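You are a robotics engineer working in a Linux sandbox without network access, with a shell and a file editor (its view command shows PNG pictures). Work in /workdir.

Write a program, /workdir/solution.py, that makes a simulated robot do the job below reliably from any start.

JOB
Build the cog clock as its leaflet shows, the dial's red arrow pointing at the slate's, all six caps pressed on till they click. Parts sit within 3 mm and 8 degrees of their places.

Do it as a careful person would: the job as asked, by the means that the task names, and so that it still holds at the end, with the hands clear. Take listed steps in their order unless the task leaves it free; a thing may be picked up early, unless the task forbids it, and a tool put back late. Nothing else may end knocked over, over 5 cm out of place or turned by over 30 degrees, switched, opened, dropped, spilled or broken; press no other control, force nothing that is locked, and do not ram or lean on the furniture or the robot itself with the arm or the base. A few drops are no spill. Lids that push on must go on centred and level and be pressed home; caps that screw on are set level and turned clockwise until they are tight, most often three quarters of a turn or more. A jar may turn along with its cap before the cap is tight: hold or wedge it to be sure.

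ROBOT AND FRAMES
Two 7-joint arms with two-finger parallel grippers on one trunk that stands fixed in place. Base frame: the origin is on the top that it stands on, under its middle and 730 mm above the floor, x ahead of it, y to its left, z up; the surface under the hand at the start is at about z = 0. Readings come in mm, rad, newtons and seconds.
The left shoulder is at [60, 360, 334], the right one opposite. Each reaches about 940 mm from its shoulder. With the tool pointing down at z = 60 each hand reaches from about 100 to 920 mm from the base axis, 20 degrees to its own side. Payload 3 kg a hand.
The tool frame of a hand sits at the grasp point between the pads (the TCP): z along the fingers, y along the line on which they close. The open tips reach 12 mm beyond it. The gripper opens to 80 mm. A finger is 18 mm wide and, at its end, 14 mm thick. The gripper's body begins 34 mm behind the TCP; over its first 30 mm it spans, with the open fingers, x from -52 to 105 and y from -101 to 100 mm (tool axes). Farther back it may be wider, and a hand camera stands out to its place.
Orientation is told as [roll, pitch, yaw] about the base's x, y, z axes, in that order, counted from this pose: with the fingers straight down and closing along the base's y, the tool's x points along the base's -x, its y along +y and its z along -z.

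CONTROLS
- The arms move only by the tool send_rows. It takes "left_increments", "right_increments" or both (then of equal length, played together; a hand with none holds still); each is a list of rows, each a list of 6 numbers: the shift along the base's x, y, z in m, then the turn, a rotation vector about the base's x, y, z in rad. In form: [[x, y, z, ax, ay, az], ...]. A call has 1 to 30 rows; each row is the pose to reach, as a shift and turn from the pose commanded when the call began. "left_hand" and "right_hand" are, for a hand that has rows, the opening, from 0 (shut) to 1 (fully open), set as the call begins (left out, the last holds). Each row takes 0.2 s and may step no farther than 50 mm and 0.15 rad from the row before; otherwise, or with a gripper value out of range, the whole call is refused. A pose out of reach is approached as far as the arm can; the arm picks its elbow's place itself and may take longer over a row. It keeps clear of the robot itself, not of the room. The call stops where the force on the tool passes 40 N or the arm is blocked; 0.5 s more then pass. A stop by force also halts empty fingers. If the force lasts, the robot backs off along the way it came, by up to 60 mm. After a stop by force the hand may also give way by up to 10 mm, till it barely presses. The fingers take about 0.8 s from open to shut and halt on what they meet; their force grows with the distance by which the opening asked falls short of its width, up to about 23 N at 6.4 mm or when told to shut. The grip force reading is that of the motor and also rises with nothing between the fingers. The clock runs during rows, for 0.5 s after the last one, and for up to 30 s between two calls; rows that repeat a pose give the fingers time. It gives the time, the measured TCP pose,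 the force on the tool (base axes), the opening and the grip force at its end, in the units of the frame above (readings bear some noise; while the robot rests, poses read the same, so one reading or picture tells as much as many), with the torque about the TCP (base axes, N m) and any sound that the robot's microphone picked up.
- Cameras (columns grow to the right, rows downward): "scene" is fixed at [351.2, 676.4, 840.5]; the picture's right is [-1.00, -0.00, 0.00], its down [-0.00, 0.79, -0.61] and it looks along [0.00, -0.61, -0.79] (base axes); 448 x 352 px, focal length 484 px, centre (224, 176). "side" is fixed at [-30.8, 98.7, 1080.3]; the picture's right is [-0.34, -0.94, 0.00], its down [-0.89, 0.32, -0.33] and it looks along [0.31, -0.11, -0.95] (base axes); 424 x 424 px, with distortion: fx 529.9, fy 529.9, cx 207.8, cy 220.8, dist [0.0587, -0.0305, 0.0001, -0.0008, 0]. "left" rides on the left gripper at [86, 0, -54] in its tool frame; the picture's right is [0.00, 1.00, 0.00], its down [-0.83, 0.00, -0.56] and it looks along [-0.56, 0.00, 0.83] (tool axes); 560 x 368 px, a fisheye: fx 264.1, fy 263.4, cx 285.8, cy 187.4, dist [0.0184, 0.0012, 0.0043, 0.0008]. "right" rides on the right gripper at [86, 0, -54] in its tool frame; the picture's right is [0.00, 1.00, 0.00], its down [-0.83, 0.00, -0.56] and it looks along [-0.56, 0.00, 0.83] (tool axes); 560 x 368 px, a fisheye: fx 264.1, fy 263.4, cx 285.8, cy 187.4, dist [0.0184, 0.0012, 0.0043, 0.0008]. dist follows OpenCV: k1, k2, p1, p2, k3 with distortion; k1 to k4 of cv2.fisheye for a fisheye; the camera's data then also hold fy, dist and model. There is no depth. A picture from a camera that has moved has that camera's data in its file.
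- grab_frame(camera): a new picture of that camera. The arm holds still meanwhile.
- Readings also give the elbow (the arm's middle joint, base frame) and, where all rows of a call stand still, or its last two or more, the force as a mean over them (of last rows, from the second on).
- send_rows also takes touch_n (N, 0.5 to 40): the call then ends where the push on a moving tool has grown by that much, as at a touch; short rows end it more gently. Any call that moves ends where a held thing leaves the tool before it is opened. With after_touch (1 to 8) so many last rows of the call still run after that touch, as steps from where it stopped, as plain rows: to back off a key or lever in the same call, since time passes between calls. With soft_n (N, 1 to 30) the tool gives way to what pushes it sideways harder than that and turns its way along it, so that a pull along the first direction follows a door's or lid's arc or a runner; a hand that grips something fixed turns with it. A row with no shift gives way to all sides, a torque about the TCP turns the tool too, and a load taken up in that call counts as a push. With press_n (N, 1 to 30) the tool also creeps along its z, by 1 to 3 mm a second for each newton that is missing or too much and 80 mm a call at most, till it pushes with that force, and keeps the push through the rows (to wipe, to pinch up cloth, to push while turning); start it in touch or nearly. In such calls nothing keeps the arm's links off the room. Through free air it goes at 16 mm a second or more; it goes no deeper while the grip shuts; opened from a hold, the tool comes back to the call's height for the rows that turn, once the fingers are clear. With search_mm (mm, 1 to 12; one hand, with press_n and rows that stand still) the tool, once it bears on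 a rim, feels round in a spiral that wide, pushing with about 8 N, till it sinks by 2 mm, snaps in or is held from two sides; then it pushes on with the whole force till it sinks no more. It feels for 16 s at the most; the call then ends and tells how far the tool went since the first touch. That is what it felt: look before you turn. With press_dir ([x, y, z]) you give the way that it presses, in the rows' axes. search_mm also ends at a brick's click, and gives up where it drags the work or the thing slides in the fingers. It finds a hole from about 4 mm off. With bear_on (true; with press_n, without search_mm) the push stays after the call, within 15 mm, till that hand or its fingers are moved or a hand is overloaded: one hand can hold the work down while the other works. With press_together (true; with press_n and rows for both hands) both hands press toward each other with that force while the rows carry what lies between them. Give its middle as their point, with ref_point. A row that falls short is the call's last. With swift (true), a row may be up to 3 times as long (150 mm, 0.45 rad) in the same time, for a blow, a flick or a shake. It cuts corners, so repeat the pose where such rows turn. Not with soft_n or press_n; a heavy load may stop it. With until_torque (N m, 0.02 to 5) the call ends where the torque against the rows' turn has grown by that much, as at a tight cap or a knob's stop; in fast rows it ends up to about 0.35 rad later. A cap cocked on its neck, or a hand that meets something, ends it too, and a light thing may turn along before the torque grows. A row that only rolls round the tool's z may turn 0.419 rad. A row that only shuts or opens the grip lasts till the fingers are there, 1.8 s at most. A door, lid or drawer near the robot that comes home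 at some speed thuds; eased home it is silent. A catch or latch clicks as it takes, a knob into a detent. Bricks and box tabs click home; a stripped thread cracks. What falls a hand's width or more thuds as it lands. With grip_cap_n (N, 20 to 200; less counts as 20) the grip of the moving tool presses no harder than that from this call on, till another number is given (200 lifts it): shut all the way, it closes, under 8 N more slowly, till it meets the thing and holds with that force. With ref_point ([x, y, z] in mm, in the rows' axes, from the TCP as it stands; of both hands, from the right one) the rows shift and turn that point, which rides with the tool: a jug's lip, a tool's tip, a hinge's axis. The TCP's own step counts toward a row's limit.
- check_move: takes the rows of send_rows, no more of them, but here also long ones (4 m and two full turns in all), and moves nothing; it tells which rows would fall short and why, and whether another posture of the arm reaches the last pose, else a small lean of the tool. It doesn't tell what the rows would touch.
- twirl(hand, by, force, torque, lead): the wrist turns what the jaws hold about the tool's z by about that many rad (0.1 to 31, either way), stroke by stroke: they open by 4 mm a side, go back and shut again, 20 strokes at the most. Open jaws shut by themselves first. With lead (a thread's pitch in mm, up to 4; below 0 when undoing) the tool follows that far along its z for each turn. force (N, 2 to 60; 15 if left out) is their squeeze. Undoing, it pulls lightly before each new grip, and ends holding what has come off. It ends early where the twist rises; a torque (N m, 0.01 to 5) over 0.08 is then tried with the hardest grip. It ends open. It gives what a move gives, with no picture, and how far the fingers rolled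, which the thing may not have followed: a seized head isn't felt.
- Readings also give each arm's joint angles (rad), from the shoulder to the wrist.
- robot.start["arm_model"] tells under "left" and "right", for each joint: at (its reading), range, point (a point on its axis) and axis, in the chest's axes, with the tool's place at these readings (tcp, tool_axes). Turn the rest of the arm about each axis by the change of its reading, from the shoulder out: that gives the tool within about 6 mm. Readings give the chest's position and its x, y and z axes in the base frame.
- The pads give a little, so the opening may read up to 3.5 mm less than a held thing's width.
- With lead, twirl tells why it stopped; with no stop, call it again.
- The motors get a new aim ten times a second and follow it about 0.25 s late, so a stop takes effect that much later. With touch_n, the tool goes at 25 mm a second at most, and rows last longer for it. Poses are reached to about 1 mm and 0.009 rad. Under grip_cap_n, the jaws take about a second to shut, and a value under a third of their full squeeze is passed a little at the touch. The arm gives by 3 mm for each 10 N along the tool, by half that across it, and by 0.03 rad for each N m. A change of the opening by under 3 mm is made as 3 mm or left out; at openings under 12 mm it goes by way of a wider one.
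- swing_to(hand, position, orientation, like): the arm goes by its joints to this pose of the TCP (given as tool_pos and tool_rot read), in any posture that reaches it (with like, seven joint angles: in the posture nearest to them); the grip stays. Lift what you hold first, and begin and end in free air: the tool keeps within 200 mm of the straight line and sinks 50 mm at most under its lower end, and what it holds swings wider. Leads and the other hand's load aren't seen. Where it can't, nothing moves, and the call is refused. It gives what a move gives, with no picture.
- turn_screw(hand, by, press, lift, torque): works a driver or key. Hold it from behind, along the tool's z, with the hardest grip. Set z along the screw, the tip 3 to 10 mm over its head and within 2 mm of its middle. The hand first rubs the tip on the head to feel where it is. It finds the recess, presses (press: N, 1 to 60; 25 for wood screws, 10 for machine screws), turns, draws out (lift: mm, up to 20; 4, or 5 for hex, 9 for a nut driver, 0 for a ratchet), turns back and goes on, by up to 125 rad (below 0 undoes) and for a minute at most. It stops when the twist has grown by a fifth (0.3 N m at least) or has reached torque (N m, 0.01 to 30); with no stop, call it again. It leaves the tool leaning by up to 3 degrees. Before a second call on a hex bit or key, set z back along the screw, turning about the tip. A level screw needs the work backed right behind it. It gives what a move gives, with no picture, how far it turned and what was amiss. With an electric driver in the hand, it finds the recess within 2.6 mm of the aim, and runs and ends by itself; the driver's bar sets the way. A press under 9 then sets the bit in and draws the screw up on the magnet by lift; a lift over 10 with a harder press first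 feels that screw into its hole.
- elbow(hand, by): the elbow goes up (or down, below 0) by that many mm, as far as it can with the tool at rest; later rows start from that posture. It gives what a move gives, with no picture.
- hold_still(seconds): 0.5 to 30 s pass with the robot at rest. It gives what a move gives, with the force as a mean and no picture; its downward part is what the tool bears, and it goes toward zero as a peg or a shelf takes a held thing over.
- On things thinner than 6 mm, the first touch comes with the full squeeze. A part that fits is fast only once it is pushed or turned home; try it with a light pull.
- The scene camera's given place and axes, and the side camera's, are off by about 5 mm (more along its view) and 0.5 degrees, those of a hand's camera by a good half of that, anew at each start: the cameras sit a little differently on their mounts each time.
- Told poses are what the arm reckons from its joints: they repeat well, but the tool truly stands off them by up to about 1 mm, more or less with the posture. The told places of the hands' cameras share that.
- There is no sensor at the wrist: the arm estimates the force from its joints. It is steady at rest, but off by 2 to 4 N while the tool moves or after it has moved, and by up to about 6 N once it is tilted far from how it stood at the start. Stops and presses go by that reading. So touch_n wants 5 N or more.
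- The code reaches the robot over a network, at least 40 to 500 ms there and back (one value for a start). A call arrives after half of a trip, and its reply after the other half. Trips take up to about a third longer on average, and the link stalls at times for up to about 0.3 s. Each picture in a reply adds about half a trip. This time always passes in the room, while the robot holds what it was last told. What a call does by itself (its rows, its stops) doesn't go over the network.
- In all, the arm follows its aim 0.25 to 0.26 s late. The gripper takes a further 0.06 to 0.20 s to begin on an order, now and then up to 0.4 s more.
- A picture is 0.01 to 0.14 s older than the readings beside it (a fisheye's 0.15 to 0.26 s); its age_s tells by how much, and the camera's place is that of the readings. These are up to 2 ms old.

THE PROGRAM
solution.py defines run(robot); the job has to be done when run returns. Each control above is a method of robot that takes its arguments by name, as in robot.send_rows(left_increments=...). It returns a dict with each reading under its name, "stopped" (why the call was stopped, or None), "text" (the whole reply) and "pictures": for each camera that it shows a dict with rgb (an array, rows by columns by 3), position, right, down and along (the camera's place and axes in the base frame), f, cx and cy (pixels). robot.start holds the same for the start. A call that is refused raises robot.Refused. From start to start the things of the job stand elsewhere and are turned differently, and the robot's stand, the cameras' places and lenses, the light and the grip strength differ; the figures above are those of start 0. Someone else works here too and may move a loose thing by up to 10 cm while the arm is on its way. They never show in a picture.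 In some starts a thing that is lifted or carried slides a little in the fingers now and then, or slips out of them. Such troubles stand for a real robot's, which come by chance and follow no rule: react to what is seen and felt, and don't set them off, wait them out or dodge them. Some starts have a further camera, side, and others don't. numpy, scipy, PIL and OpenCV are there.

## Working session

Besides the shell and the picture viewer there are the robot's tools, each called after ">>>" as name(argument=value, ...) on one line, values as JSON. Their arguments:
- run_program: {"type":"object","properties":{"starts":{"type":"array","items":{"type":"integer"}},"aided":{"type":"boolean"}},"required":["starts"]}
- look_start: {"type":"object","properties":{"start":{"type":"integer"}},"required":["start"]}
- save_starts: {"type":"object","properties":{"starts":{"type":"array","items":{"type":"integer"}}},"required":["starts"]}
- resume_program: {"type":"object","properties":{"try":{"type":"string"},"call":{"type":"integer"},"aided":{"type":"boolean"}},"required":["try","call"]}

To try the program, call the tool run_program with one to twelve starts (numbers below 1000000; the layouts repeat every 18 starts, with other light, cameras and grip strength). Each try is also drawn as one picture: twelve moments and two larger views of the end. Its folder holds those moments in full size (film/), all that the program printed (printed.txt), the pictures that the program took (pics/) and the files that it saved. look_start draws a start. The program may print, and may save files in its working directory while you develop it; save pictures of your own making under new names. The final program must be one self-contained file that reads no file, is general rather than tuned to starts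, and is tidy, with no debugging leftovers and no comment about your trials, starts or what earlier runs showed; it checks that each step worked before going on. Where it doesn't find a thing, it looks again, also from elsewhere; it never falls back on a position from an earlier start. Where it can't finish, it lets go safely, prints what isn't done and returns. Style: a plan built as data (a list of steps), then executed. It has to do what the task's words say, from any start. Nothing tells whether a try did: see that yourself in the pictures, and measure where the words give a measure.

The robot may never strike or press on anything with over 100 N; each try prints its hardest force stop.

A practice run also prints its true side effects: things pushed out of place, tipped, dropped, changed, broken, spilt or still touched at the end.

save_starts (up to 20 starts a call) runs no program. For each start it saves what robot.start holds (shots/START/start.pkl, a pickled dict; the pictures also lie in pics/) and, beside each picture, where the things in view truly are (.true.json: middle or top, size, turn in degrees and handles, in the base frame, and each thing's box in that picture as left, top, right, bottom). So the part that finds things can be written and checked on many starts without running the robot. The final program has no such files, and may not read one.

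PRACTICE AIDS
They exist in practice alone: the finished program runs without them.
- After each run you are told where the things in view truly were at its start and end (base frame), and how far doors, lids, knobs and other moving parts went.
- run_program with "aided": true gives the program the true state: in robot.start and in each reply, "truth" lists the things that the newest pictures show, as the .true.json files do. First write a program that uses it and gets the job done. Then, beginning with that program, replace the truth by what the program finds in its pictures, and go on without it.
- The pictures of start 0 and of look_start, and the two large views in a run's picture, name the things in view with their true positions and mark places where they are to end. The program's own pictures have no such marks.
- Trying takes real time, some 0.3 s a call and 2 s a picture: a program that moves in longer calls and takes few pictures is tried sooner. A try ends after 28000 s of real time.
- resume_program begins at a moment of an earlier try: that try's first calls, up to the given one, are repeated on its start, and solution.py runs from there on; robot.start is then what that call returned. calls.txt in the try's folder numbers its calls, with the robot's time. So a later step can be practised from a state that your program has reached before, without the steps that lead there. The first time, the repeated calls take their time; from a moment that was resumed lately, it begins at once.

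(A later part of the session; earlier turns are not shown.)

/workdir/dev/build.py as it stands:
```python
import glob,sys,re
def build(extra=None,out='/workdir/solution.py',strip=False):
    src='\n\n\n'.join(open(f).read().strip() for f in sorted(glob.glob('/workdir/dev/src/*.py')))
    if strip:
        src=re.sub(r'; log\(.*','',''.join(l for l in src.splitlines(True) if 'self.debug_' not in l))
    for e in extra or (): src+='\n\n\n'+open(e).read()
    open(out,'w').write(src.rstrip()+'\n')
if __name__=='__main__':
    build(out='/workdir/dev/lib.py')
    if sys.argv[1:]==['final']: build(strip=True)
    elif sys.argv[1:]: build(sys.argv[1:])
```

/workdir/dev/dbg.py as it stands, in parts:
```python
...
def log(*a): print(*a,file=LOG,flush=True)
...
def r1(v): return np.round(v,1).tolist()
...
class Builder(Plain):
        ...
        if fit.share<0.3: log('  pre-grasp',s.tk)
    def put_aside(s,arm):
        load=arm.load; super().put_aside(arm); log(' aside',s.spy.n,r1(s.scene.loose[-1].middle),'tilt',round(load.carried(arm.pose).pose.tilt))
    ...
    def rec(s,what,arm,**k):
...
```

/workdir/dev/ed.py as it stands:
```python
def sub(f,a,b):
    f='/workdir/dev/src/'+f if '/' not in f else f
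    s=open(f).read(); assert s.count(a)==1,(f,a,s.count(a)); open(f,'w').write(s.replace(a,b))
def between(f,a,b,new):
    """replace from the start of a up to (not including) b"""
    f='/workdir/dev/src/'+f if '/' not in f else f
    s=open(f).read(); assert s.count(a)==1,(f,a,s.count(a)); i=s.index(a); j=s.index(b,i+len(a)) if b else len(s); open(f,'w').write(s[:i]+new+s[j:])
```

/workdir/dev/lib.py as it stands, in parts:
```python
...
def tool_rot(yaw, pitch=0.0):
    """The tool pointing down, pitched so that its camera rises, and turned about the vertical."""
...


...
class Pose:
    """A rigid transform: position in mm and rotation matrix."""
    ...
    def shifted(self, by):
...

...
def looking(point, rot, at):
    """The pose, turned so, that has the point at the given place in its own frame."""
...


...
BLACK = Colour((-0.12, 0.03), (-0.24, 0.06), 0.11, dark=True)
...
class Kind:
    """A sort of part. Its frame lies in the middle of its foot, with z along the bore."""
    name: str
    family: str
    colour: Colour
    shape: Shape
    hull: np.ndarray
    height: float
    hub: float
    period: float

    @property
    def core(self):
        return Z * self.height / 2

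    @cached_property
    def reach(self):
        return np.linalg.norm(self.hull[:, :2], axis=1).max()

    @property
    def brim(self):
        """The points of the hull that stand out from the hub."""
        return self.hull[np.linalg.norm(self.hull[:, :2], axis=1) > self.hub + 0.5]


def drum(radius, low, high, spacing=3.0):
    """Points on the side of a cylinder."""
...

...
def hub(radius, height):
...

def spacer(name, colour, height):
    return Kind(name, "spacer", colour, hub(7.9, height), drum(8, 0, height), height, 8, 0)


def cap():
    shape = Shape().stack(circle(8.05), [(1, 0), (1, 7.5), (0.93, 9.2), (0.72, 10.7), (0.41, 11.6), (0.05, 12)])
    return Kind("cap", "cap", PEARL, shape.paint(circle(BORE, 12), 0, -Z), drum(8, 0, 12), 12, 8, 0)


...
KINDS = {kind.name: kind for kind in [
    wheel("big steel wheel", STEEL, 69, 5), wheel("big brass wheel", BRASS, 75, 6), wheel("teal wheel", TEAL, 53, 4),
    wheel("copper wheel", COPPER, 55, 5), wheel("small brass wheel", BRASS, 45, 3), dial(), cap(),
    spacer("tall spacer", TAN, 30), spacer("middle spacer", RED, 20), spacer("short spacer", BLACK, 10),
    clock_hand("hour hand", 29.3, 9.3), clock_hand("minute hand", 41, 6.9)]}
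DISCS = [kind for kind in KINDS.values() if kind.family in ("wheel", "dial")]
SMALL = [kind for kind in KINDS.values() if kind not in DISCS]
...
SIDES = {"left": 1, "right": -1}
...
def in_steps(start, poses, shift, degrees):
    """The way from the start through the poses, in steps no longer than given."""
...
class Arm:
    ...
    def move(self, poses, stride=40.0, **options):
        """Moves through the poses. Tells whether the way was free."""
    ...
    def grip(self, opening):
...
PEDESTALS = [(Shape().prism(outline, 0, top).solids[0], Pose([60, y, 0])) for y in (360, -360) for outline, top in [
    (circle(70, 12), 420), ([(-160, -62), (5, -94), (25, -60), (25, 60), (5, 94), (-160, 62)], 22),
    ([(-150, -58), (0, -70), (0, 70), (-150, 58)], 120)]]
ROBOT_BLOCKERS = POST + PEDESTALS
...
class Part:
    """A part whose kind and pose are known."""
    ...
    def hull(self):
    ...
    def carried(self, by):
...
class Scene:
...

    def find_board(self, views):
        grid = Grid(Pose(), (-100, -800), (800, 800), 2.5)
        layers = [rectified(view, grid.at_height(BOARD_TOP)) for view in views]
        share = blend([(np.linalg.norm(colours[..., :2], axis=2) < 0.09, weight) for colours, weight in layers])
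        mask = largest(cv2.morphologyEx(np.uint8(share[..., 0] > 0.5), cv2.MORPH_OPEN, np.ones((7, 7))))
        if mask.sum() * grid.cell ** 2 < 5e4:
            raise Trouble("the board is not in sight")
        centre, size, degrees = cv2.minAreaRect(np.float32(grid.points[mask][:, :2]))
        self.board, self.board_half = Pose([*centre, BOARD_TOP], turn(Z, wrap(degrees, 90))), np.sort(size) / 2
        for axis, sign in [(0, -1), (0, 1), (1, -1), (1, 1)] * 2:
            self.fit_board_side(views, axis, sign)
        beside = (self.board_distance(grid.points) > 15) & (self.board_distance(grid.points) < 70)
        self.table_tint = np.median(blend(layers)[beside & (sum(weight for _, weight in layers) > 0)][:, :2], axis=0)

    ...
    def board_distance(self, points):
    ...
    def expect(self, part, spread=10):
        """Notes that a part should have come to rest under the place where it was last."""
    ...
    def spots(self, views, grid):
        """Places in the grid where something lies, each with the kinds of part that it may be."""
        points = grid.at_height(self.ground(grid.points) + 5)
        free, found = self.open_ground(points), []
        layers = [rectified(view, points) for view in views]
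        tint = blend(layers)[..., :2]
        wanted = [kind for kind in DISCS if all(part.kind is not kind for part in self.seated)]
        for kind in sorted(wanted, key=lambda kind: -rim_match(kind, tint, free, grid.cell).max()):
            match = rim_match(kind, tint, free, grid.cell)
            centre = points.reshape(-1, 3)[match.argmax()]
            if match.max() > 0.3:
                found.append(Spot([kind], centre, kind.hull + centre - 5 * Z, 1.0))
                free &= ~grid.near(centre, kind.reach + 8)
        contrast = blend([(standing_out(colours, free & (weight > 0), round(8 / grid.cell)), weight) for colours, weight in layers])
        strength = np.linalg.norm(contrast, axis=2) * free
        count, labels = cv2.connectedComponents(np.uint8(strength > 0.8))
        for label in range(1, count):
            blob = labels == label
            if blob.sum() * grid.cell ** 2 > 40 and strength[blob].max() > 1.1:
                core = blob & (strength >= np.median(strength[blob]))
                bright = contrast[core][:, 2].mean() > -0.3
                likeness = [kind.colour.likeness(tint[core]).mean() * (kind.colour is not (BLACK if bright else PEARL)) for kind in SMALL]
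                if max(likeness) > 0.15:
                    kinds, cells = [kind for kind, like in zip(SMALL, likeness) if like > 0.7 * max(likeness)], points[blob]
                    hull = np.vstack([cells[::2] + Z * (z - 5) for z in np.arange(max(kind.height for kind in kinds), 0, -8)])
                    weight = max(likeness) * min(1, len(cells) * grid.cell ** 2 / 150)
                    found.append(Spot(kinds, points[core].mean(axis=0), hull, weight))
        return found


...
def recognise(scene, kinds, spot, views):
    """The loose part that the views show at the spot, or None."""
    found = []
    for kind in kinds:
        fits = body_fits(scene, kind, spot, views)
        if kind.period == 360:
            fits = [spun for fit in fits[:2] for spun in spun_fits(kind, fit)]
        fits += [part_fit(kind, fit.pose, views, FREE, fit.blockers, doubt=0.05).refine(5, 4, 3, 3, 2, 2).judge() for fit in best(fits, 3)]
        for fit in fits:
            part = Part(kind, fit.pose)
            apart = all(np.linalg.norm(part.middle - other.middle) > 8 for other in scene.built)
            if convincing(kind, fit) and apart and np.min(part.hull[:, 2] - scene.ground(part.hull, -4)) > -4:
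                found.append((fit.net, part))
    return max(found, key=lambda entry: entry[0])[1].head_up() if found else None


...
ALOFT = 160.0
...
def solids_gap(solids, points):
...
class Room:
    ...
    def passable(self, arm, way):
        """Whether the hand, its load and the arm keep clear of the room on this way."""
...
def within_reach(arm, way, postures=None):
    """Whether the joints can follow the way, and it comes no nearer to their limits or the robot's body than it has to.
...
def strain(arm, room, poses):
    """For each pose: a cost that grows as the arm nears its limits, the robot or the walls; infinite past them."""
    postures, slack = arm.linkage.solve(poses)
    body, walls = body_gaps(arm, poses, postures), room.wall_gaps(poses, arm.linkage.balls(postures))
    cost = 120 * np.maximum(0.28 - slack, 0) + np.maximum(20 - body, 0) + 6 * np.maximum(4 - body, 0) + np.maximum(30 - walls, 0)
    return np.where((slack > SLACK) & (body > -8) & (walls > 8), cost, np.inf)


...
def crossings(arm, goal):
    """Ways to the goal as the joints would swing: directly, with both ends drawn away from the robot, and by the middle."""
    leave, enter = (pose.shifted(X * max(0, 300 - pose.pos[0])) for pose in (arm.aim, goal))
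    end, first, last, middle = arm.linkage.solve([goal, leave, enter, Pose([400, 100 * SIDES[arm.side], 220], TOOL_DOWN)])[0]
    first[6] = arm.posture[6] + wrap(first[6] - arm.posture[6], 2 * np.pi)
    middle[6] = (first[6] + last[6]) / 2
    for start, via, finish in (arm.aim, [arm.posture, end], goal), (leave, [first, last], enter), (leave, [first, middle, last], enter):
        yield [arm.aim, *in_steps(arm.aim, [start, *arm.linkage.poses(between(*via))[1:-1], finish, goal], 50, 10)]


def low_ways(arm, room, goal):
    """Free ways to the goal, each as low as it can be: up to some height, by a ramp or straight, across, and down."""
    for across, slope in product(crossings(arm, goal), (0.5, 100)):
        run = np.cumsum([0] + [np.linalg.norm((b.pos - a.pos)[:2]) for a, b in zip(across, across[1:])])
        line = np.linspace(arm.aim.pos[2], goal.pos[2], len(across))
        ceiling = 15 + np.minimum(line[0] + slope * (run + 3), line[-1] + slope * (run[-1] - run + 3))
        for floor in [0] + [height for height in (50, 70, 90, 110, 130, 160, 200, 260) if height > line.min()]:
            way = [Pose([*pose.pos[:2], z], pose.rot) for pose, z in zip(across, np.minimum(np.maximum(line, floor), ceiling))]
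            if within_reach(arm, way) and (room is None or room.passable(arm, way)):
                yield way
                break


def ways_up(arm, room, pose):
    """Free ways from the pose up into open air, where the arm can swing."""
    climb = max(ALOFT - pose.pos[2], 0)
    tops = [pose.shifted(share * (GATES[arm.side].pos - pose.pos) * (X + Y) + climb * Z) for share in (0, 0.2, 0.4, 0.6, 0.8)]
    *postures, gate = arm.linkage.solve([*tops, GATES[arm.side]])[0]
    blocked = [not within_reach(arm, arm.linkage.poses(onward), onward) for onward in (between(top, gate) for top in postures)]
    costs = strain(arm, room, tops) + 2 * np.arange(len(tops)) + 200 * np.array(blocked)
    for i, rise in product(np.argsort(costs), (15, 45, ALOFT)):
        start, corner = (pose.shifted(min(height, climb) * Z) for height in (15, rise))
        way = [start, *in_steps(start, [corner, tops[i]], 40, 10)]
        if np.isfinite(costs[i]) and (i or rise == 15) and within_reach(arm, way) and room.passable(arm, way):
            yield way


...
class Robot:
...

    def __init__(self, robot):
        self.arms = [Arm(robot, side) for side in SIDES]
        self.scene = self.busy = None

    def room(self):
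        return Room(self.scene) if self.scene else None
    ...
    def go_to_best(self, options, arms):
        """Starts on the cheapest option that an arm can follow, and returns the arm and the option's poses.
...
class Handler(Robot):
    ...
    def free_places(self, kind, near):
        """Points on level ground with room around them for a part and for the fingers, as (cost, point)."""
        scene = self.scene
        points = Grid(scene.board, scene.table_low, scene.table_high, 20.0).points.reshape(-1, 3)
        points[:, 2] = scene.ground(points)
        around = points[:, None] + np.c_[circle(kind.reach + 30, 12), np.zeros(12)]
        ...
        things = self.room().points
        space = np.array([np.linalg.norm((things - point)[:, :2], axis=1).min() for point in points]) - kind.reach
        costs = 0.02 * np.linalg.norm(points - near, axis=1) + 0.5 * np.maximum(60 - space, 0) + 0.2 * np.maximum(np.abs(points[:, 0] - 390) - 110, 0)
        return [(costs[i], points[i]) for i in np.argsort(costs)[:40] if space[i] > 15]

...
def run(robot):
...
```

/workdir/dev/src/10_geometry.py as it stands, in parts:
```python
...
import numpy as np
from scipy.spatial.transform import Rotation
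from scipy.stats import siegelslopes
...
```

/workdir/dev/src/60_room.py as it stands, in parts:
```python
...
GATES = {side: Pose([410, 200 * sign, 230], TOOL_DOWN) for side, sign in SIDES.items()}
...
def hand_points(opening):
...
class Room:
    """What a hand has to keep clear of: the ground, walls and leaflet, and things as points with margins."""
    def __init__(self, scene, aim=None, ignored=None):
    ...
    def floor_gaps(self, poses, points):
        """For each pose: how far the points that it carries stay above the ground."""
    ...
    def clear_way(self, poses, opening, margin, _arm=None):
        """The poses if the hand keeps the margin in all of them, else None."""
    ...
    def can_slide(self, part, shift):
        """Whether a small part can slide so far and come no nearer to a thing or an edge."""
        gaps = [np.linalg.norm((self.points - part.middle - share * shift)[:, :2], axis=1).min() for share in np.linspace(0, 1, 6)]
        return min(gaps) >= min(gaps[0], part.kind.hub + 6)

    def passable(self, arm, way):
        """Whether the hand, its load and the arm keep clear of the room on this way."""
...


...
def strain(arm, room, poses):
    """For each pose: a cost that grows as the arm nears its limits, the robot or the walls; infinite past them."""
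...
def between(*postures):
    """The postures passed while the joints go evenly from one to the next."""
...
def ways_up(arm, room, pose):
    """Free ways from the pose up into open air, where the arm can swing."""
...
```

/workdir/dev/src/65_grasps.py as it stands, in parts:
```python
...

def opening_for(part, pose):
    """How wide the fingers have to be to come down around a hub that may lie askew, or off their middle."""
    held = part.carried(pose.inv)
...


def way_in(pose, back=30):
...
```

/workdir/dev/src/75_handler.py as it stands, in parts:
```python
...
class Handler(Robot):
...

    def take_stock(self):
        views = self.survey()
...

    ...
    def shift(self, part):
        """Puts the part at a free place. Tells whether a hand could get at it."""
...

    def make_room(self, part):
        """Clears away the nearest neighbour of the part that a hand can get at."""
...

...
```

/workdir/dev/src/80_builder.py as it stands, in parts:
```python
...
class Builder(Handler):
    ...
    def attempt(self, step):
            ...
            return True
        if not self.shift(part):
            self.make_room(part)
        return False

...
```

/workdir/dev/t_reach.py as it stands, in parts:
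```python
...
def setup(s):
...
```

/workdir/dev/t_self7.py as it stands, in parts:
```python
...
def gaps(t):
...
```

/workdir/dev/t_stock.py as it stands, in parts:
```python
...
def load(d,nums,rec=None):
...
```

```bash
cd /workdir && cat > /tmp/e.py <<'EOF'
from ed import *
# elbow limit
sub('60_room','''    cost = 120 * np.maximum(0.28 - slack, 0) + np.maximum(20 - body, 0) + 6 * np.maximum(4 - body, 0) + np.maximum(30 - walls, 0)
''','''    cost = (np.interp(slack, (0, 0.12, 0.28), (100, 19, 0)) + np.interp(body, (-8, 4, 20), (100, 16, 0))
            + np.maximum(30 - walls, 0))
''')
sub('60_room','''    leave, enter = (pose.shifted(X * max(0, 300 - pose.pos[0])) for pose in (arm.aim, goal))
''','''    leave, enter = (pose.shifted(X * max(0, np.interp(pose.pos[1] * SIDES[arm.side], (130, 300), (300, 380)) - pose.pos[0]))
                    for pose in (arm.aim, goal))
''')
sub('60_room','''    for across, slope in product(crossings(arm, goal), (0.5, 100)):''','''    for across, (rise, slope) in product(crossings(arm, goal), ((15, 0.5), (15, 100), (0, 0.3))):''')
sub('60_room','''        ceiling = 15 + np.minimum(line[0] + slope * (run + 3), line[-1] + slope * (run[-1] - run + 3))''',
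'''        ceiling = np.minimum(line[0] + rise + slope * (run + 3), line[-1] + 15 + max(slope, 0.5) * (run[-1] - run + 3))''')
sub('60_room','''            if within_reach(arm, way) and (room is None''','''            if within_reach(arm, [arm.aim, *way]) and (room is None''')
sub('60_room','''    for i, rise in product(np.argsort(costs), (15, 45, ALOFT)):
        start, corner = (pose.shifted(min(height, climb) * Z) for height in (15, rise))''','''    for i, rise in product(np.argsort(costs), (15, 45, ALOFT, 0)):
        start, corner = (pose.shifted(min(height, rise, climb) * Z) for height in (15, ALOFT))''')
sub('60_room','''within_reach(arm, way) and room.passable(arm, way):
            yield way''','''within_reach(arm, [pose, *way]) and room.passable(arm, way):
            yield way''')
sub('75_handler','''        costs = 0.02 * np.linalg.norm(points - near, axis=1) + 0.5 * np.maximum(60 - space, 0) + 0.2 * np.maximum(np.abs(points[:, 0] - 390) - 110, 0)
''','''        awkward = np.max([280 - points[:, 0], points[:, 0] - 500, 260 - solids_gap(PEDESTALS, points), 0 * space], axis=0)
        costs = 0.02 * np.linalg.norm(points - near, axis=1) + 0.5 * np.maximum(60 - space, 0) + 0.2 * awkward
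''')
# kinds still loose
sub('25_catalogue','''    period: float

''','''    period: float
    count: int = 1

''')
sub('25_catalogue','''def spacer(name, colour, height):
    return Kind(name, "spacer", colour, hub(7.9, height), drum(8, 0, height), height, 8, 0)''','''def spacer(name, colour, height, count=1):
    return Kind(name, "spacer", colour, hub(7.9, height), drum(8, 0, height), height, 8, 0, count)''')
sub('25_catalogue','drum(8, 0, 12), 12, 8, 0)','drum(8, 0, 12), 12, 8, 0, 6)')
sub('25_catalogue','spacer("short spacer", BLACK, 10)','spacer("short spacer", BLACK, 10, 2)')
sub('50_scene','''    def find_board(self, views):''','''    def unseated(self, kinds):
        return [kind for kind in kinds if sum(part.kind is kind for part in self.seated) < kind.count]

    def find_board(self, views):''')
sub('50_scene','''        wanted = [kind for kind in DISCS if all(part.kind is not kind for part in self.seated)]
        for kind in sorted(wanted, key''','''        for kind in sorted(self.unseated(DISCS), key''')
sub('55_recognition','''    for kind in kinds:
        fits = body_fits''','''    for kind in scene.unseated(kinds):
        fits = body_fits''')
EOF
PYTHONPATH=/workdir/dev python /tmp/e.py && cat dev/ed.py dev/t_reach.py dev/t_opts.py dev/t_edge.py; grep -n "finger_boxes" -A8 dev/src/30_vision.py | head -40; grep -n "BODY_BOXES" dev/src/*.py | head -3
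```

```text
13:def finger_boxes(opening):
14-    pieces = [([-9, 0, -6], [9, 14, 12]), ([-9, 5, -14], [9, 21, -6]), ([-10, 9, -22], [10, 26, -14]), ([-10.5, 3, -34], [10.5, 26.5, -22])]
15-    return [box for low, high in pieces for box in mirrored_boxes(low, high, opening)]
16-
17-
18-BODY_BOXES = [(np.array(low), np.array(high)) for low, high in [
19-    ([-19, -101, -46], [19, 101, -34]), ([-32, -104, -105], [32, 104, -46]), ([-52, -23, -88], [-28, 23, -45]),
20-    ([20, -15, -105], [105, 15, -61]), ([78, -15, -82], [97, 15, -50]), ([-46, -46, -210], [46, 46, -105])]]
21-
--
51:        self.blockers = [(Solid.box(*box), self.tool) for box in finger_boxes(opening) + BODY_BOXES[:1]]
52-
53-    @staticmethod
54-    def colour_slopes(rgb):
55-        """Gradients of brightness and of two colour contrasts, relative to the brightness around."""
56-        around = cv2.GaussianBlur(rgb, (0, 0), 6.0) + 14
57-        smooth = cv2.GaussianBlur(rgb, (0, 0), 0.6)
58-        mix = np.array([[1 / 3, 1 / 3, 1 / 3], [2, -2, 0], [0, -1.4, 1.4]], np.float32)
59-        return [(cv2.Scharr(smooth, -1, dx, 1 - dx, scale=1 / 32) / around) @ mix.T for dx in (1, 0)]
dev/src/30_vision.py:18:BODY_BOXES = [(np.array(low), np.array(high)) for low, high in [
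dev/src/30_vision.py:51:        self.blockers = [(Solid.box(*box), self.tool) for box in finger_boxes(opening) + BODY_BOXES[:1]]
dev/src/60_room.py:12:    return np.array(finger_boxes(opening) + [(low - berth * (X + Y), high + berth * (X + Y)) for low, high in BODY_BOXES])Traceback (most recent call last):
  File "/tmp/e.py", line 3, in <module>
    sub('60_room','''    cost = 120 * np.maximum(0.28 - slack, 0) + np.maximum(20 - body, 0) + 6 * np.maximum(4 - body, 0) + np.maximum(30 - walls, 0)
    ~~~^^^^^^^^^^^^^^^^^^^^^^^^^^^^^^^^^^^^^^^^^^^^^^^^^^^^^^^^^^^^^^^^^^^^^^^^^^^^^^^^^^^^^^^^^^^^^^^^^^^^^^^^^^^^^^^^^^^^^^^^^^^^^^^^^^^^^^^^^^^^^^^
    ''','''    cost = (np.interp(slack, (0, 0.12, 0.28), (100, 19, 0)) + np.interp(body, (-8, 4, 20), (100, 16, 0))
    ^^^^^^^^^^^^^^^^^^^^^^^^^^^^^^^^^^^^^^^^^^^^^^^^^^^^^^^^^^^^^^^^^^^^^^^^^^^^^^^^^^^^^^^^^^^^^^^^^^^^^^^^^^^^^^^
                + np.maximum(30 - walls, 0))
                ^^^^^^^^^^^^^^^^^^^^^^^^^^^^
    ''')
    ^^^^
  File "/workdir/dev/ed.py", line 3, in sub
    s=open(f).read(); assert s.count(a)==1,(f,a,s.count(a)); open(f,'w').write(s.replace(a,b))
      ~~~~^^^
FileNotFoundError: [Errno 2] No such file or directory: '/workdir/dev/src/60_room'
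```

```bash
cd /workdir && cat dev/ed.py && sed -i -E "s/^sub\('([0-9]+_[a-z]+)'/sub('\1.py'/" /tmp/e.py && PYTHONPATH=/workdir/dev python /tmp/e.py && cat dev/t_reach.py dev/t_opts.py dev/t_edge.py
```

```text
def sub(f,a,b):
    f='/workdir/dev/src/'+f if '/' not in f else f
    s=open(f).read(); assert s.count(a)==1,(f,a,s.count(a)); open(f,'w').write(s.replace(a,b))
def between(f,a,b,new):
    """replace from the start of a up to (not including) b"""
    f='/workdir/dev/src/'+f if '/' not in f else f
    s=open(f).read(); assert s.count(a)==1,(f,a,s.count(a)); i=s.index(a); j=s.index(b,i+len(a)) if b else len(s); open(f,'w').write(s[:i]+new+s[j:])
import sys,os; os.environ['OMP_NUM_THREADS']=os.environ['OPENBLAS_NUM_THREADS']='1'; sys.path.insert(0,'/workdir/dev')
from lib import *; import lib,data,pickle,time
np.set_printoptions(precision=0,suppress=True,linewidth=200,legacy='1.25')
class Fake:
    class Refused(Exception): pass
    def __init__(s,n): s.start=pickle.load(open(f'/workdir/shots/{n}/start.pkl','rb'))
def setup(s):
    sc,spots,caps=pickle.load(open(f'/tmp/scene{s}.pkl','rb'))
    for sp in spots: sp.kinds=[KINDS[k.name] for k in sp.kinds]
    sc.loose=list(spots); b=Builder(Fake(s)); b.scene=sc; return b,sc,spots
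def one(s):
    b,sc,spots=setup(s); out=[]
    for sp in spots:
        if sp.middle[0]>160 and not (sp.middle[0]<190 and abs(sp.middle[1])>290): continue
        k=sp.kinds[0]; g=sc.ground(sp.middle[None])[0]
        part=Part(k,Pose([*sp.middle[:2],g])); sc.loose=[t for t in spots if t is not sp]+[part]
        room=Room(sc); opts=list(b.grasps_to_shift(part)); res=[]; best=[]
        for arm in b.arms:
            ends=[o[1] for o in opts]
            q,slack=arm.linkage.solve(ends); bg=body_gaps(arm,ends,q); bg[slack<0.02]=-99
            order=np.argsort(-bg); good=[]
            for i in order[:40]:
                if bg[i]>-30 and opts[i][2](arm): good.append(i)
                if len(good)>=8: break
            best.append(bg[good[0]] if good else -99); res.append(f"{arm.side[0]}: "+(f"{bg[good[0]]:.0f}..{bg[good[-1]]:.0f} n{len(good)} tilt{180-ends[good[0]].tilt:.0f} sl{slack[good[0]]:.2f}" if good else '-'))
        if max(best)<12: out.append(f"{s} {k.name} {sp.middle} w{sp.weight:.1f} "+' | '.join(res))
    return '\n'.join(out)
if __name__=='__main__':
    from multiprocessing import Pool
    for text in Pool(2).imap(one,[int(a) for a in sys.argv[1:]] or range(18)):
        if text: print(text)
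from t_reach import *
from t_why import hard
def show(s,part,alone=True,grips=None):
    b,sc,spots=setup(s); sc.loose=[t for t in spots if np.linalg.norm((t.middle-part.middle)[:2])>18 and not alone]+[part]
    t0=time.time(); room=Room(sc); opts=list(b.grasps_to_shift(part,grips)); text=f"{s} {part.kind.name} {part.middle} tilt {round(part.pose.tilt)} {len(opts)} {time.time()-t0:.0f}s"
    for arm in b.arms if opts else ():
        arm.aim=GATES[arm.side]; ends=[o[1] for o in opts]; c=strain(arm,room,ends)+[o[0] for o in opts]; out=[]; n=0
        for i in np.argsort(c):
            if not np.isfinite(c[i]) or len(out)>=4: break
            w=opts[i][2](arm); n+=1
            if w:
                q,sl=arm.linkage.solve(w[-1:]); g=body_gaps(arm,w[-1:],q); hub=w[-1].inv@part.middle
                out.append(f"c{c[i]:.0f} g{g[0]:.0f} y{bearing(-ends[i].rot[:,0]):.0f} t{180-ends[i].tilt:.0f} h{hub[0]:.0f},{hub[1]:.0f},{hub[2]:.0f} sl{sl[0]:.2f} up{int(next(ways_up(arm,room,w[0]),None) is not None)}")
        text+=f"\n    {arm.side[0]} {np.isfinite(c).sum()} {n} "+' | '.join(out)
    return text
def job(a): p=Part(KINDS[a[1]],Pose(*a[2])); return '\n'.join(show(a[0],p,True,g) for g in (steady_holds,pinches))
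if __name__=='__main__':
    from multiprocessing import Pool
    H=[(s,p.kind.name,(p.pose.pos,p.pose.rot)) for s,p in hard() if (s,p.kind.name) in[(9,'hour hand'),(10,'short spacer')]]
    H+=[(9,r['found'][0],r['found'][1]) for r in pickle.load(open('/workdir/runs/025_start9/rec.pkl','rb'))[-1:]]
    for t in Pool(2).imap(job,H): print(t)
from t_reach import *
def first(b,room,opts):
    best=None
    for arm in b.arms if opts else ():
        arm.aim=GATES[arm.side]; c=strain(arm,room,[o[1] for o in opts])+[o[0] for o in opts]
        for i in np.argsort(c)[:150]:
            if not np.isfinite(c[i]): break
            w=opts[i][2](arm)
            if w and np.isfinite(strain(arm,room,[*w,w[-1].shifted(25*Z)])).all() and next(ways_up(arm,room,w[0]),None): return c[i]
def job(seed):
    r=np.random.default_rng(seed); s=[9,0,17,4][seed%4]; b,sc,spots=setup(s); where=['far','near','slate','side'][seed//4%4]
    k=KINDS[r.choice(['cap','cap','cap','short spacer','middle spacer','tall spacer'])]; rot=turn(Z,r.uniform(0,360))@turn(X,90) if r.random()<0.8 else turn(X,180*(k.name=='cap'))
    frame,half,z=(sc.slate,SLATE_HALF,12) if where=='slate' else (sc.board,sc.board_half,0)
    ax,sg={'far':(0,1),'near':(0,-1),'side':(1,r.choice([-1,1])),'slate':(r.integers(2),r.choice([-1,1]))}[where]
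    out=frame.rot[:,ax]*sg; hull=(k.hull-k.core)@rot.T; loc=np.zeros(3); loc[ax]=sg*(half[ax]-(hull@out).min()+r.uniform(0,3)); loc[1-ax]=r.uniform(-1,1)*min(half[1-ax],250)
    mid=frame@loc; z=sc.ground(mid[None])[0]; mid[2]=z-hull[:,2].min(); part=Part(k,Pose(mid-rot@k.core,rot)); sc.loose=[part]; room=Room(sc)
    if (sc.leaflet.inv@part.hull)[:,0].max()>4 and abs(mid[1])<210: return ''
    for g in (steady_holds,pinches):
        c=first(b,room,list(b.grasps_to_shift(part,g)))
        if c is not None: return g.__name__[0]
    return f"\nFAIL {seed} L{s} {where} {k.name} {mid} tilt {part.pose.tilt:.0f} axis-out {angle(part.pose.axis,out):.0f}\n"
if __name__=='__main__':
    from multiprocessing import Pool
    print(''.join(Pool(2).imap(job,[int(a) for a in sys.argv[1:]] or range(96))).replace('\n\n','\n'))
```

```bash
cd /workdir && cat > /tmp/e.py <<'EOF'
from ed import *
sub('60_room.py','''    def passable(self, arm, way):''','''    def space_at(self, point):
        """A measure of how well a hand gets at a part there: by its distance from things and edges, and from what is tall."""
        near = np.linalg.norm((self.points - point)[:, :2], axis=1).min()
        return min(near, 28) + 0.2 * min(solids_gap(ROBOT_BLOCKERS + self.solids, point), 150)

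    def passable(self, arm, way):''')
sub('65_grasps.py','''def opening_for(part, pose):''','''def strokes(room, part):
    """Level strokes with the side of the shut fingers that push a small part to where it has more room, as (cost, start, end)."""
    for yaw, side, length in product(range(0, 360, 15), (1, -1), (20, 60)):
        ahead = side * tool_rot(yaw)[:, 1]
        gain = room.space_at(part.middle + length * ahead) - room.space_at(part.middle)
        if gain > 3 and room.can_slide(part, length * ahead):
            behind = part.middle + ahead * (np.min((part.hull - part.middle) @ ahead) - 16)
            for lean in (-30, -15, 0, 25, 45):
                start = looking(behind, tool_rot(yaw, lean), (-9 * np.sin(np.radians(2 * lean)), 0, 12))
                ends = [start, start.shifted((length + 2) * ahead)]
                start, end = (pose.shifted(Z * (0.8 - room.floor_gaps(ends, hand_points(0)).min())) for pose in ends)
                overlap = part.hull[:, 2].max() - (start @ hand_points(0))[:, 2].min()
                if overlap > 1.8:
                    yield 0.1 * length + 0.05 * abs(lean) + max(0, 8 - overlap) - 2 * gain, start, end


def opening_for(part, pose):''')
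sub('75_handler.py','''    def make_room(self, part):''','''    def push(self, part):
        """Pushes a small part out of a tight place, by a stroke not yet tried. Tells whether a hand could get behind it."""
        def plan(start, end, _arm):
            clear = room.clear_way(way_in(start), 0, 0.5) and rest.clear_way(in_steps(start, [end], 10, 90), 0, 0.5)
            return clear and [way_in(start)[0], start, end]

        room, rest = Room(self.scene, part), Room(self.scene, ignored=part)
        options = [(cost, start, partial(plan, start, end)) for cost, start, end in strokes(rest, part)
                   if not any(start.near(earlier, 6, 20) for earlier in self.pushed_from)]
        arm, way = self.go_to_best(options, self.arms)
        if arm:
            above, start, end = way
            self.pushed_from.append(start)
            arm.grip(0)
            if arm.move([start], stride=4, touch_n=8) or arm.pose.near(start, 1.5, 3):
                arm.move([end], stride=4, touch_n=12)
            self.scene.loose.remove(part)
            self.scene.expect(part.carried(Pose((arm.pose.pos - start.pos) * (X + Y))), spread=25)
            arm.move([arm.aim.shifted(above.pos - start.pos)], stride=12)
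        return bool(arm)

    def make_room(self, part):''')
sub('75_handler.py','''    def take_stock(self):''','''    def __init__(self, robot):
        super().__init__(robot)
        self.pushed_from = []

    def take_stock(self):''')
sub('80_builder.py','''        if not self.shift(part):
            self.make_room(part)''','''        if not (self.shift(part) or step.kind in SMALL and self.push(part)):
            self.make_room(part)''')
sub('/workdir/dev/dbg.py','''    def put_aside(s,arm):''','''    def push(s,part):
        t=time.process_time(); r=super().push(part); log(' push',s.spy.n,part.kind.name,r1(part.middle),r and (s.busy.side,r1(s.pushed_from[-1].pos),'tilt',round(180-s.busy.pose.tilt),'to',r1(s.scene.loose[-1].middle)),f'{time.process_time()-t:.0f}s'); return r
    def put_aside(s,arm):''')
EOF
PYTHONPATH=/workdir/dev python /tmp/e.py && python dev/build.py dev/dbg.py && ls /tmp/scene*.pkl | wc -l && cat > dev/t_push.py <<'EOF'
from t_reach import *
def best_push(b,part):
    sc=b.scene; room,rest=Room(sc,part),Room(sc,ignored=part); S=list(strokes(rest,part)); out=[]
    for arm in b.arms if S else ():
        arm.aim=GATES[arm.side]; c=strain(arm,room,[s[1] for s in S])+[s[0] for s in S]; n=0
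        for i in np.argsort(c):
            if not np.isfinite(c[i]) or n>=2: break
            _,start,end=S[i]; w=[way_in(start)[0],start,end]
            if room.clear_way(way_in(start),0,0.5) and rest.clear_way(in_steps(start,[end],10,90),0,0.5) and np.isfinite(strain(arm,room,[*w,end.shifted(25*Z)])).all() and next(ways_up(arm,room,w[0]),None):
                n+=1; out.append(f"{arm.side[0]} c{c[i]:.0f} d{end.pos-start.pos} t{180-start.tilt:.0f}")
    return f"{len(S)} "+' | '.join(out)
if __name__=='__main__':
  for run,s in(('026_start0',0),('026_start10',10)):
    R=[r for r in pickle.load(open(f'/workdir/runs/{run}/rec.pkl','rb')) if r['what']=='examine' and r['found']]
    for r in R:
        p=Part(KINDS[r['found'][0]],Pose(*r['found'][1]))
        if p.pose.tilt>60 and p.pose.tilt<120:
            b,sc,spots=setup(s); sc.loose=[p]; t=time.time(); print(s,p.kind.name,p.middle,round(p.pose.tilt),100*p.pose.axis,best_push(b,p),round(time.time()-t))
EOF
cd dev && timeout 500 python t_push.py
```

```text
18
0 hour hand [184. -72.   6.] 83 [-99.   1.  12.] 0  0
0 short spacer [185. -73.   5.] 86 [100.   1.   7.] 0  0
0 minute hand [184. -73.   8.] 90 [-100.   -1.   -0.] 215 l c-47 d[62. -0.  0.] t30 | l c-42 d[62. -0.  0.] t25 | r c-25 d[-31. -54.   0.] t15 | r c-25 d[-31. -54.   0.] t25 1
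10 short spacer [184. 314.   8.] 90 [100.   9.   0.] 230 l c27 d[-31. -54.   0.] t45 | l c35 d[-16. -16.   0.] t45 | r c-12 d[-19. -11.   0.] t45 | r c-11 d[-31. -54.   0.] t45 1
```

```bash
cd /workdir && cat > /tmp/e.py <<'EOF'
from ed import *
between('60_room.py','''        gaps = [np.linalg.norm((self.points - part.middle - share''','''    def space_at''','''        gaps = cdist(np.linspace(part.middle, part.middle + shift, 21)[:, :2], self.points[:, :2]).min(axis=1)
        return gaps.min() >= min(gaps[0] - 0.5, part.kind.hub + 6)

''')
sub('10_geometry.py','from scipy.spatial.transform','from scipy.spatial.distance import cdist\nfrom scipy.spatial.transform')
EOF
PYTHONPATH=/workdir/dev python /tmp/e.py && python dev/build.py dev/dbg.py && cd dev && timeout 500 python t_push.py; cat > /tmp/t.py <<'EOF'
import sys; sys.path.insert(0,'/workdir/dev')
from t_reach import *
b,sc,spots=setup(0); print(sc.board.pos,sc.board.yaw,sc.board_half, sc.board_distance(np.array([[184,-73,8.]])))
EOF
python /tmp/t.py
```

```text
0 hour hand [184. -72.   6.] 83 [-99.   1.  12.] 0  0
0 short spacer [185. -73.   5.] 86 [100.   1.   7.] 0  0
0 minute hand [184. -73.   8.] 90 [-100.   -1.   -0.] 188 l c-26 d[-31. -54.   0.] t0 | l c-26 d[-31. -54.   0.] t0 | r c-25 d[-31. -54.   0.] t15 | r c-25 d[-31. -54.   0.] t25 1
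10 short spacer [184. 314.   8.] 90 [100.   9.   0.] 210 l c27 d[-31. -54.   0.] t45 | l c35 d[-16. -16.   0.] t45 | r c-12 d[-19. -11.   0.] t45 | r c-11 d[-31. -54.   0.] t45 1
[355.  -1.  12.] 0.12131840329684694 [164. 370.] [7.]
```

>>> run_program(starts=[0,10,9,1], aided=true)

```text
start 0: the program ran to its end; ended at 1240 s after 882 calls; force stops 0; side effects: pressed on wallx- with the arm or base; picture: runs/027_start0/film.png
truly, at the start (base frame, mm): slate plaque middle [361.0, 34.0, 52.0], turned -4.0 degrees; big brass wheel middle [384.0, 304.0, 18.0], turned 28.0 degrees; copper wheel middle [486.0, 318.0, 18.0], turned 174.0 degrees; short spacer middle [205.0, 263.0, 17.0], turned -36.0 degrees; big steel wheel middle [543.0, -335.0, 13.0], turned -148.0 degrees; teal wheel middle [423.0, -290.0, 18.0], turned 10.0 degrees; short spacer middle [212.0, 296.0, 17.0], turned 179.0 degrees; small brass wheel middle [505.0, 210.0, 18.0], turned -4.0 degrees; middle spacer middle [271.0, 327.0, 22.0], turned -117.0 degrees; tall spacer middle [155.0, 176.0, 15.0], turned -78.0 degrees; clock dial middle [335.0, -292.0, 18.0], turned -90.0 degrees; hour hand middle [284.0, -117.0, 17.0], turned -49.0 degrees; minute hand middle [185.0, -56.0, 5.0], turned 90.0 degrees; pearl cap middle [195.0, 126.0, 18.0], turned -55.0 degrees; pearl cap middle [197.0, -199.0, 18.0], turned -54.0 degrees; pearl cap middle [217.0, 198.0, 18.0], turned 56.0 degrees
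truly, at the end (base frame, mm): slate plaque middle [359.0, 34.0, 52.0], turned -4.0 degrees; big brass wheel middle [297.0, 68.0, 30.0], turned 116.0 degrees; copper wheel middle [282.0, 15.0, 40.0], turned 140.0 degrees; short spacer middle [438.0, 46.0, 29.0], turned -26.0 degrees; big steel wheel middle [419.0, -4.0, 30.0], turned 140.0 degrees; teal wheel middle [438.0, 46.0, 40.0], turned -3.0 degrees; short spacer middle [282.0, 15.0, 29.0], turned 55.0 degrees; small brass wheel middle [412.0, 83.0, 50.0], turned -5.0 degrees; middle spacer middle [413.0, 82.0, 34.0], turned -111.0 degrees; tall spacer middle [359.0, 34.0, 39.0], turned -94.0 degrees; clock dial middle [359.0, 34.0, 60.0], turned -5.0 degrees; hour hand middle [350.0, 41.0, 71.0], turned 53.0 degrees; minute hand middle [185.0, -56.0, 5.0], turned 90.0 degrees; pearl cap middle [438.0, 46.0, 52.0], turned -62.0 degrees; pearl cap middle [328.0, -153.0, 18.0], turned -66.0 degrees; pearl cap middle [419.0, -4.0, 42.0], turned 53.0 degrees
tall spacer: the tall spacer slipped out of the fingers
short spacer: the right arm was stopped on its way
short spacer: the right arm was stopped on its way
short spacer: the right arm was stopped on its way
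short spacer: the right arm was stopped on its way
short spacer: the right arm was stopped on its way
short spacer: the right arm was stopped on its way
short spacer: the right arm was stopped on its way
short spacer: the right arm was stopped on its way
Stopping: no hand can get at the minute hand.
Not done: the minute hand on the centre pin.
Not done: the cap on the centre pin.

start 10: the program ran to its end; ended at 929 s after 659 calls; force stops 0; side effects: none; picture: runs/027_start10/film.png
truly, at the start (base frame, mm): slate plaque middle [397.0, -93.0, 52.0], turned 12.0 degrees; big brass wheel middle [344.0, 86.0, 18.0], turned 6.0 degrees; copper wheel middle [497.0, 187.0, 18.0], turned 2.0 degrees; short spacer middle [182.0, 313.0, 8.0], turned 94.0 degrees; big steel wheel middle [523.0, -344.0, 17.0], turned -45.0 degrees; teal wheel middle [422.0, -323.0, 18.0], turned 119.0 degrees; short spacer middle [257.0, 288.0, 17.0], turned 127.0 degrees; small brass wheel middle [353.0, 267.0, 18.0], turned 19.0 degrees; middle spacer middle [290.0, 403.0, 10.0], turned -54.0 degrees; tall spacer middle [299.0, 301.0, 27.0], turned 78.0 degrees; clock dial middle [307.0, -277.0, 18.0], turned 92.0 degrees; hour hand middle [237.0, 97.0, 17.0], turned -40.0 degrees; minute hand middle [136.0, -55.0, 5.0], turned 127.0 degrees; pearl cap middle [125.0, 136.0, 6.0], turned -97.0 degrees; pearl cap middle [205.0, -188.0, 18.0], turned 77.0 degrees; pearl cap middle [260.0, 231.0, 18.0], turned 53.0 degrees
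truly, at the end (base frame, mm): slate plaque middle [398.0, -92.0, 52.0], turned 12.0 degrees; big brass wheel middle [329.0, -76.0, 30.0], turned 12.0 degrees; copper wheel middle [497.0, 187.0, 18.0], turned 2.0 degrees; short spacer middle [330.0, 46.0, 20.0], turned -90.0 degrees; big steel wheel middle [466.0, -113.0, 30.0], turned 83.0 degrees; teal wheel middle [422.0, -323.0, 18.0], turned 119.0 degrees; short spacer middle [328.0, -131.0, 29.0], turned 67.0 degrees; small brass wheel middle [353.0, 267.0, 18.0], turned 19.0 degrees; middle spacer middle [436.0, -31.0, 34.0], turned -100.0 degrees; tall spacer middle [398.0, -92.0, 39.0], turned 76.0 degrees; clock dial middle [307.0, -277.0, 18.0], turned 92.0 degrees; hour hand middle [237.0, 97.0, 17.0], turned -39.0 degrees; minute hand middle [136.0, -55.0, 5.0], turned 127.0 degrees; pearl cap middle [125.0, 136.0, 6.0], turned -97.0 degrees; pearl cap middle [205.0, -188.0, 18.0], turned 78.0 degrees; pearl cap middle [260.0, 231.0, 18.0], turned 53.0 degrees
short spacer: the short spacer is no longer where it was
short spacer: the short spacer is no longer where it was
short spacer: the short spacer is no longer where it was
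short spacer: the short spacer is no longer where it was
short spacer: the short spacer is no longer where it was
short spacer: the short spacer is no longer where it was
short spacer: the short spacer is no longer where it was
short spacer: the short spacer is no longer where it was
short spacer: the short spacer is no longer where it was
short spacer: the short spacer is no longer where it was
short spacer: the short spacer is no longer where it was
short spacer: the short spacer is no longer where it was
Stopping: the short spacer could not be put on the right pin.
Not done: the short spacer on the right pin.
Not done: the teal wheel on the right pin.
Not done: the copper wheel on the left pin.
Not done: the small brass wheel on the upper right pin.
Not done: the cap on the lower right pin.
Not done: the cap on the upper left pin.
Not done: the cap on the left pin.
Not done: the cap on the right pin.
Not done: the cap on the upper right pin.
Not done: the dial on the centre pin.
Not done: the hour hand on the centre pin.
Not done: the minute hand on the centre pin.
Not done: the cap on the centre pin.

start 9: the program ran to its end; ended at 2219 s after 1437 calls; force stops 0; side effects: none; picture: runs/027_start9/film.png
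truly, at the start (base frame, mm): slate plaque middle [315.0, 0.0, 52.0], turned -90.0 degrees; big brass wheel middle [330.0, 300.0, 18.0], turned -123.0 degrees; copper wheel middle [402.0, 171.0, 18.0], turned -103.0 degrees; short spacer middle [153.0, 156.0, 17.0], turned -19.0 degrees; big steel wheel middle [457.0, -331.0, 18.0], turned -93.0 degrees; teal wheel middle [427.0, -235.0, 18.0], turned -17.0 degrees; short spacer middle [158.0, 200.0, 17.0], turned -77.0 degrees; small brass wheel middle [315.0, 190.0, 18.0], turned -90.0 degrees; middle spacer middle [131.0, 248.0, 10.0], turned -68.0 degrees; tall spacer middle [103.0, 168.0, 15.0], turned 104.0 degrees; clock dial middle [259.0, -278.0, 18.0], turned 155.0 degrees; hour hand middle [112.0, 46.0, 5.0], turned -128.0 degrees; minute hand middle [173.0, -52.0, 17.0], turned -167.0 degrees; pearl cap middle [63.0, 159.0, 6.0], turned -140.0 degrees; pearl cap middle [187.0, -144.0, 18.0], turned 114.0 degrees; pearl cap middle [-29.0, 111.0, 6.0], turned -106.0 degrees
truly, at the end (base frame, mm): slate plaque middle [316.0, 2.0, 52.0], turned -90.0 degrees; big brass wheel middle [346.0, 66.0, 30.0], turned -150.0 degrees; copper wheel middle [292.0, 78.0, 40.0], turned -90.0 degrees; short spacer middle [292.0, 78.0, 29.0], turned 108.0 degrees; big steel wheel middle [282.0, -60.0, 30.0], turned -162.0 degrees; teal wheel middle [333.0, -76.0, 40.0], turned 1.0 degrees; short spacer middle [333.0, -76.0, 29.0], turned -78.0 degrees; small brass wheel middle [368.0, -48.0, 50.0], turned -89.0 degrees; middle spacer middle [368.0, -48.0, 34.0], turned -87.0 degrees; tall spacer middle [316.0, 2.0, 39.0], turned 104.0 degrees; clock dial middle [316.0, 2.0, 60.0], turned -89.0 degrees; hour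 hand middle [448.0, -480.0, 6.0], turned -60.0 degrees; minute hand middle [362.0, -245.0, 17.0], turned -175.0 degrees; pearl cap middle [292.0, 78.0, 52.0], turned -146.0 degrees; pearl cap middle [282.0, -60.0, 42.0], turned 117.0 degrees; pearl cap middle [333.0, -76.0, 52.0], turned -48.0 degrees
hour hand: the hour hand is no longer where it was
Stopping: no hand can get at the hour hand.
Not done: the hour hand on the centre pin.
Not done: the minute hand on the centre pin.
Not done: the cap on the centre pin.

start 1: the program ran to its end; ended at 1456 s after 931 calls; force stops 0; side effects: none; picture: runs/027_start1/film.png
truly, at the start (base frame, mm): slate plaque middle [365.0, 0.0, 52.0], turned -90.0 degrees; big brass wheel middle [472.0, 306.0, 18.0], turned 164.0 degrees; copper wheel middle [460.0, 200.0, 18.0], turned -90.0 degrees; short spacer middle [135.0, 211.0, 5.0], turned -165.0 degrees; big steel wheel middle [489.0, -315.0, 18.0], turned -92.0 degrees; teal wheel middle [476.0, -168.0, 18.0], turned 128.0 degrees; short spacer middle [218.0, 118.0, 17.0], turned 50.0 degrees; small brass wheel middle [330.0, 203.0, 18.0], turned -180.0 degrees; middle spacer middle [227.0, 327.0, 22.0], turned -142.0 degrees; tall spacer middle [154.0, 118.0, 15.0], turned 146.0 degrees; clock dial middle [335.0, -292.0, 18.0], turned -90.0 degrees; hour hand middle [147.0, -41.0, 5.0], turned -101.0 degrees; minute hand middle [140.0, 61.0, 5.0], turned -33.0 degrees; pearl cap middle [237.0, 165.0, 18.0], turned -90.0 degrees; pearl cap middle [143.0, -162.0, 6.0], turned 113.0 degrees; pearl cap middle [65.0, 158.0, 6.0], turned 98.0 degrees
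truly, at the end (base frame, mm): slate plaque middle [364.0, -1.0, 52.0], turned -90.0 degrees; big brass wheel middle [393.0, 63.0, 30.0], turned 150.0 degrees; copper wheel middle [340.0, 75.0, 40.0], turned -89.0 degrees; short spacer middle [381.0, -79.0, 29.0], turned 180.0 degrees; big steel wheel middle [330.0, -63.0, 30.0], turned -90.0 degrees; teal wheel middle [381.0, -79.0, 40.0], turned 90.0 degrees; short spacer middle [339.0, 75.0, 29.0], turned 120.0 degrees; small brass wheel middle [416.0, -51.0, 50.0], turned 151.0 degrees; middle spacer middle [416.0, -51.0, 34.0], turned -147.0 degrees; tall spacer middle [364.0, -1.0, 39.0], turned 146.0 degrees; clock dial middle [364.0, -1.0, 60.0], turned -90.0 degrees; hour hand middle [369.0, 9.0, 71.0], turned -32.0 degrees; minute hand middle [372.0, -15.0, 80.0], turned -150.0 degrees; pearl cap middle [330.0, -63.0, 42.0], turned -135.0 degrees; pearl cap middle [394.0, 63.0, 42.0], turned 115.0 degrees; pearl cap middle [381.0, -79.0, 52.0], turned 105.0 degrees
The clock is built.
```

```bash
cd /workdir && python dev/brief.py 027_start0 | cut -c1-200 | head -90
```

```text
== 027_start0
[4 big steel wheel lower right]  stock 33 19 slate [360.7 33.2 24.0] -3.9
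 examine 46 p10 [542.3 -339.2 5.0] 10 -> (big steel wheel [542.0 -335.1 13.5] e[-1.0 -0.1 0.5] tilt 12/12 ey -1.2) 3s
[70 big brass wheel upper left] [116 tall spacer centre]   # 151 send_rows {} [330.9 69.6 159.9] F [-1.6 -0.2 1.6] w 0.0 the held thing left the tool
  TROUBLE the tall spacer slipped out of the fingers
[192 middle spacer upper right] [236 short spacer left] [298 short spacer right]   # 300 send_rows {} [345.5 -96.3 135.9] F [0.0 -2.3 2.6] w 26.9 the arm was blocked (forearm on something outside)
  ELBOW right 204 [345.5 -96.3 135.9] [-1.1 0.5 1.4 2.8 -1.1 0.2 -3.4]
  TROUBLE the right arm was stopped on its way
  # 301 send_rows {} [344.2 -95.5 143.0] F [0.5 -1.0 3.2] w 26.9 the arm was blocked (forearm on something outside)
  # 303 send_rows {} [342.3 -94.2 150.3] F [0.3 -0.9 5.4] w 26.9 the arm was blocked (forearm on something outside)
  TROUBLE the right arm was stopped on its way
  # 304 send_rows {} [342.3 -93.4 151.0] F [0.6 -1.4 3.9] w 26.9 the arm was blocked (forearm on something outside)
  # 306 send_rows {} [341.7 -92.5 151.8] F [0.2 -1.7 3.7] w 26.9 the arm was blocked (forearm on something outside)
  TROUBLE the right arm was stopped on its way
  # 307 send_rows {} [341.2 -92.0 152.8] F [0.8 -2.0 3.8] w 26.9 the arm was blocked (forearm on something outside)
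  # 309 send_rows {} [340.8 -91.7 153.3] F [0.0 -1.8 4.3] w 26.9 the arm was blocked (forearm on something outside)
  TROUBLE the right arm was stopped on its way
  # 310 send_rows {} [340.3 -91.1 154.1] F [0.1 -1.9 3.3] w 26.9 the arm was blocked (forearm on something outside)
  # 312 send_rows {} [339.9 -90.6 154.8] F [-0.4 -2.1 4.2] w 26.9 the arm was blocked (forearm on something outside)
  TROUBLE the right arm was stopped on its way
  # 313 send_rows {} [339.5 -90.0 155.5] F [-0.2 -2.1 3.4] w 26.9 the arm was blocked (forearm on something outside)
  # 315 send_rows {} [338.8 -89.5 156.4] F [-0.2 -2.6 2.6] w 26.9 the arm was blocked (forearm on something outside)
  TROUBLE the right arm was stopped on its way
  # 316 send_rows {} [338.3 -89.2 156.8] F [-0.5 -1.9 3.3] w 26.9 the arm was blocked (forearm on something outside)
  # 318 send_rows {} [338.0 -88.9 157.3] F [-0.3 -1.6 3.4] w 26.9 the arm was blocked (forearm on something outside)
  TROUBLE the right arm was stopped on its way
  # 319 send_rows {} [337.2 -88.0 158.2] F [-0.4 -2.4 2.8] w 26.9 the arm was blocked (forearm on something outside)
  # 321 send_rows {} [337.0 -87.8 158.6] F [-0.3 -2.4 3.4] w 26.9 the arm was blocked (forearm on something outside)
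  TROUBLE the right arm was stopped on its way
  # 322 send_rows {} [336.8 -87.7 159.3] F [0.2 -2.2 3.5] w 26.9 the arm was blocked (forearm on something outside)
 examine 336 p40 [182.0 -72.0 5.0] 10 -> (minute hand [184.4 -72.3 6.2] e[-0.3 0.4 2.0] tilt 83/90 ey -93.4) 5s
[384 teal wheel right] [421 copper wheel left] [462 small brass wheel upper right] [503 cap lower right]   seated 549 2.9
[557 cap upper left]   seated 596 1.6
[604 cap left] [658 cap right] [707 cap upper right] [764 dial centre] [808 hour hand centre] [833 minute hand centre]  take 833 minute hand 0 None  0s
 take 833 minute hand 0 None  1s
 take 833 minute hand 120 None  2s
 push 833 minute hand [184.4 -72.3 6.2] False 0s
 aside 876 [328.7 -153.3 18.0] tilt 0
 take 876 minute hand 0 None  0s
 take 876 minute hand 0 None  1s
 take 876 minute hand 120 None  2s
 push 876 minute hand [184.4 -72.3 6.2] False 0s
FAILED no hand can get at the minute hand
END 882 p96 t 1239 cpu 98
```

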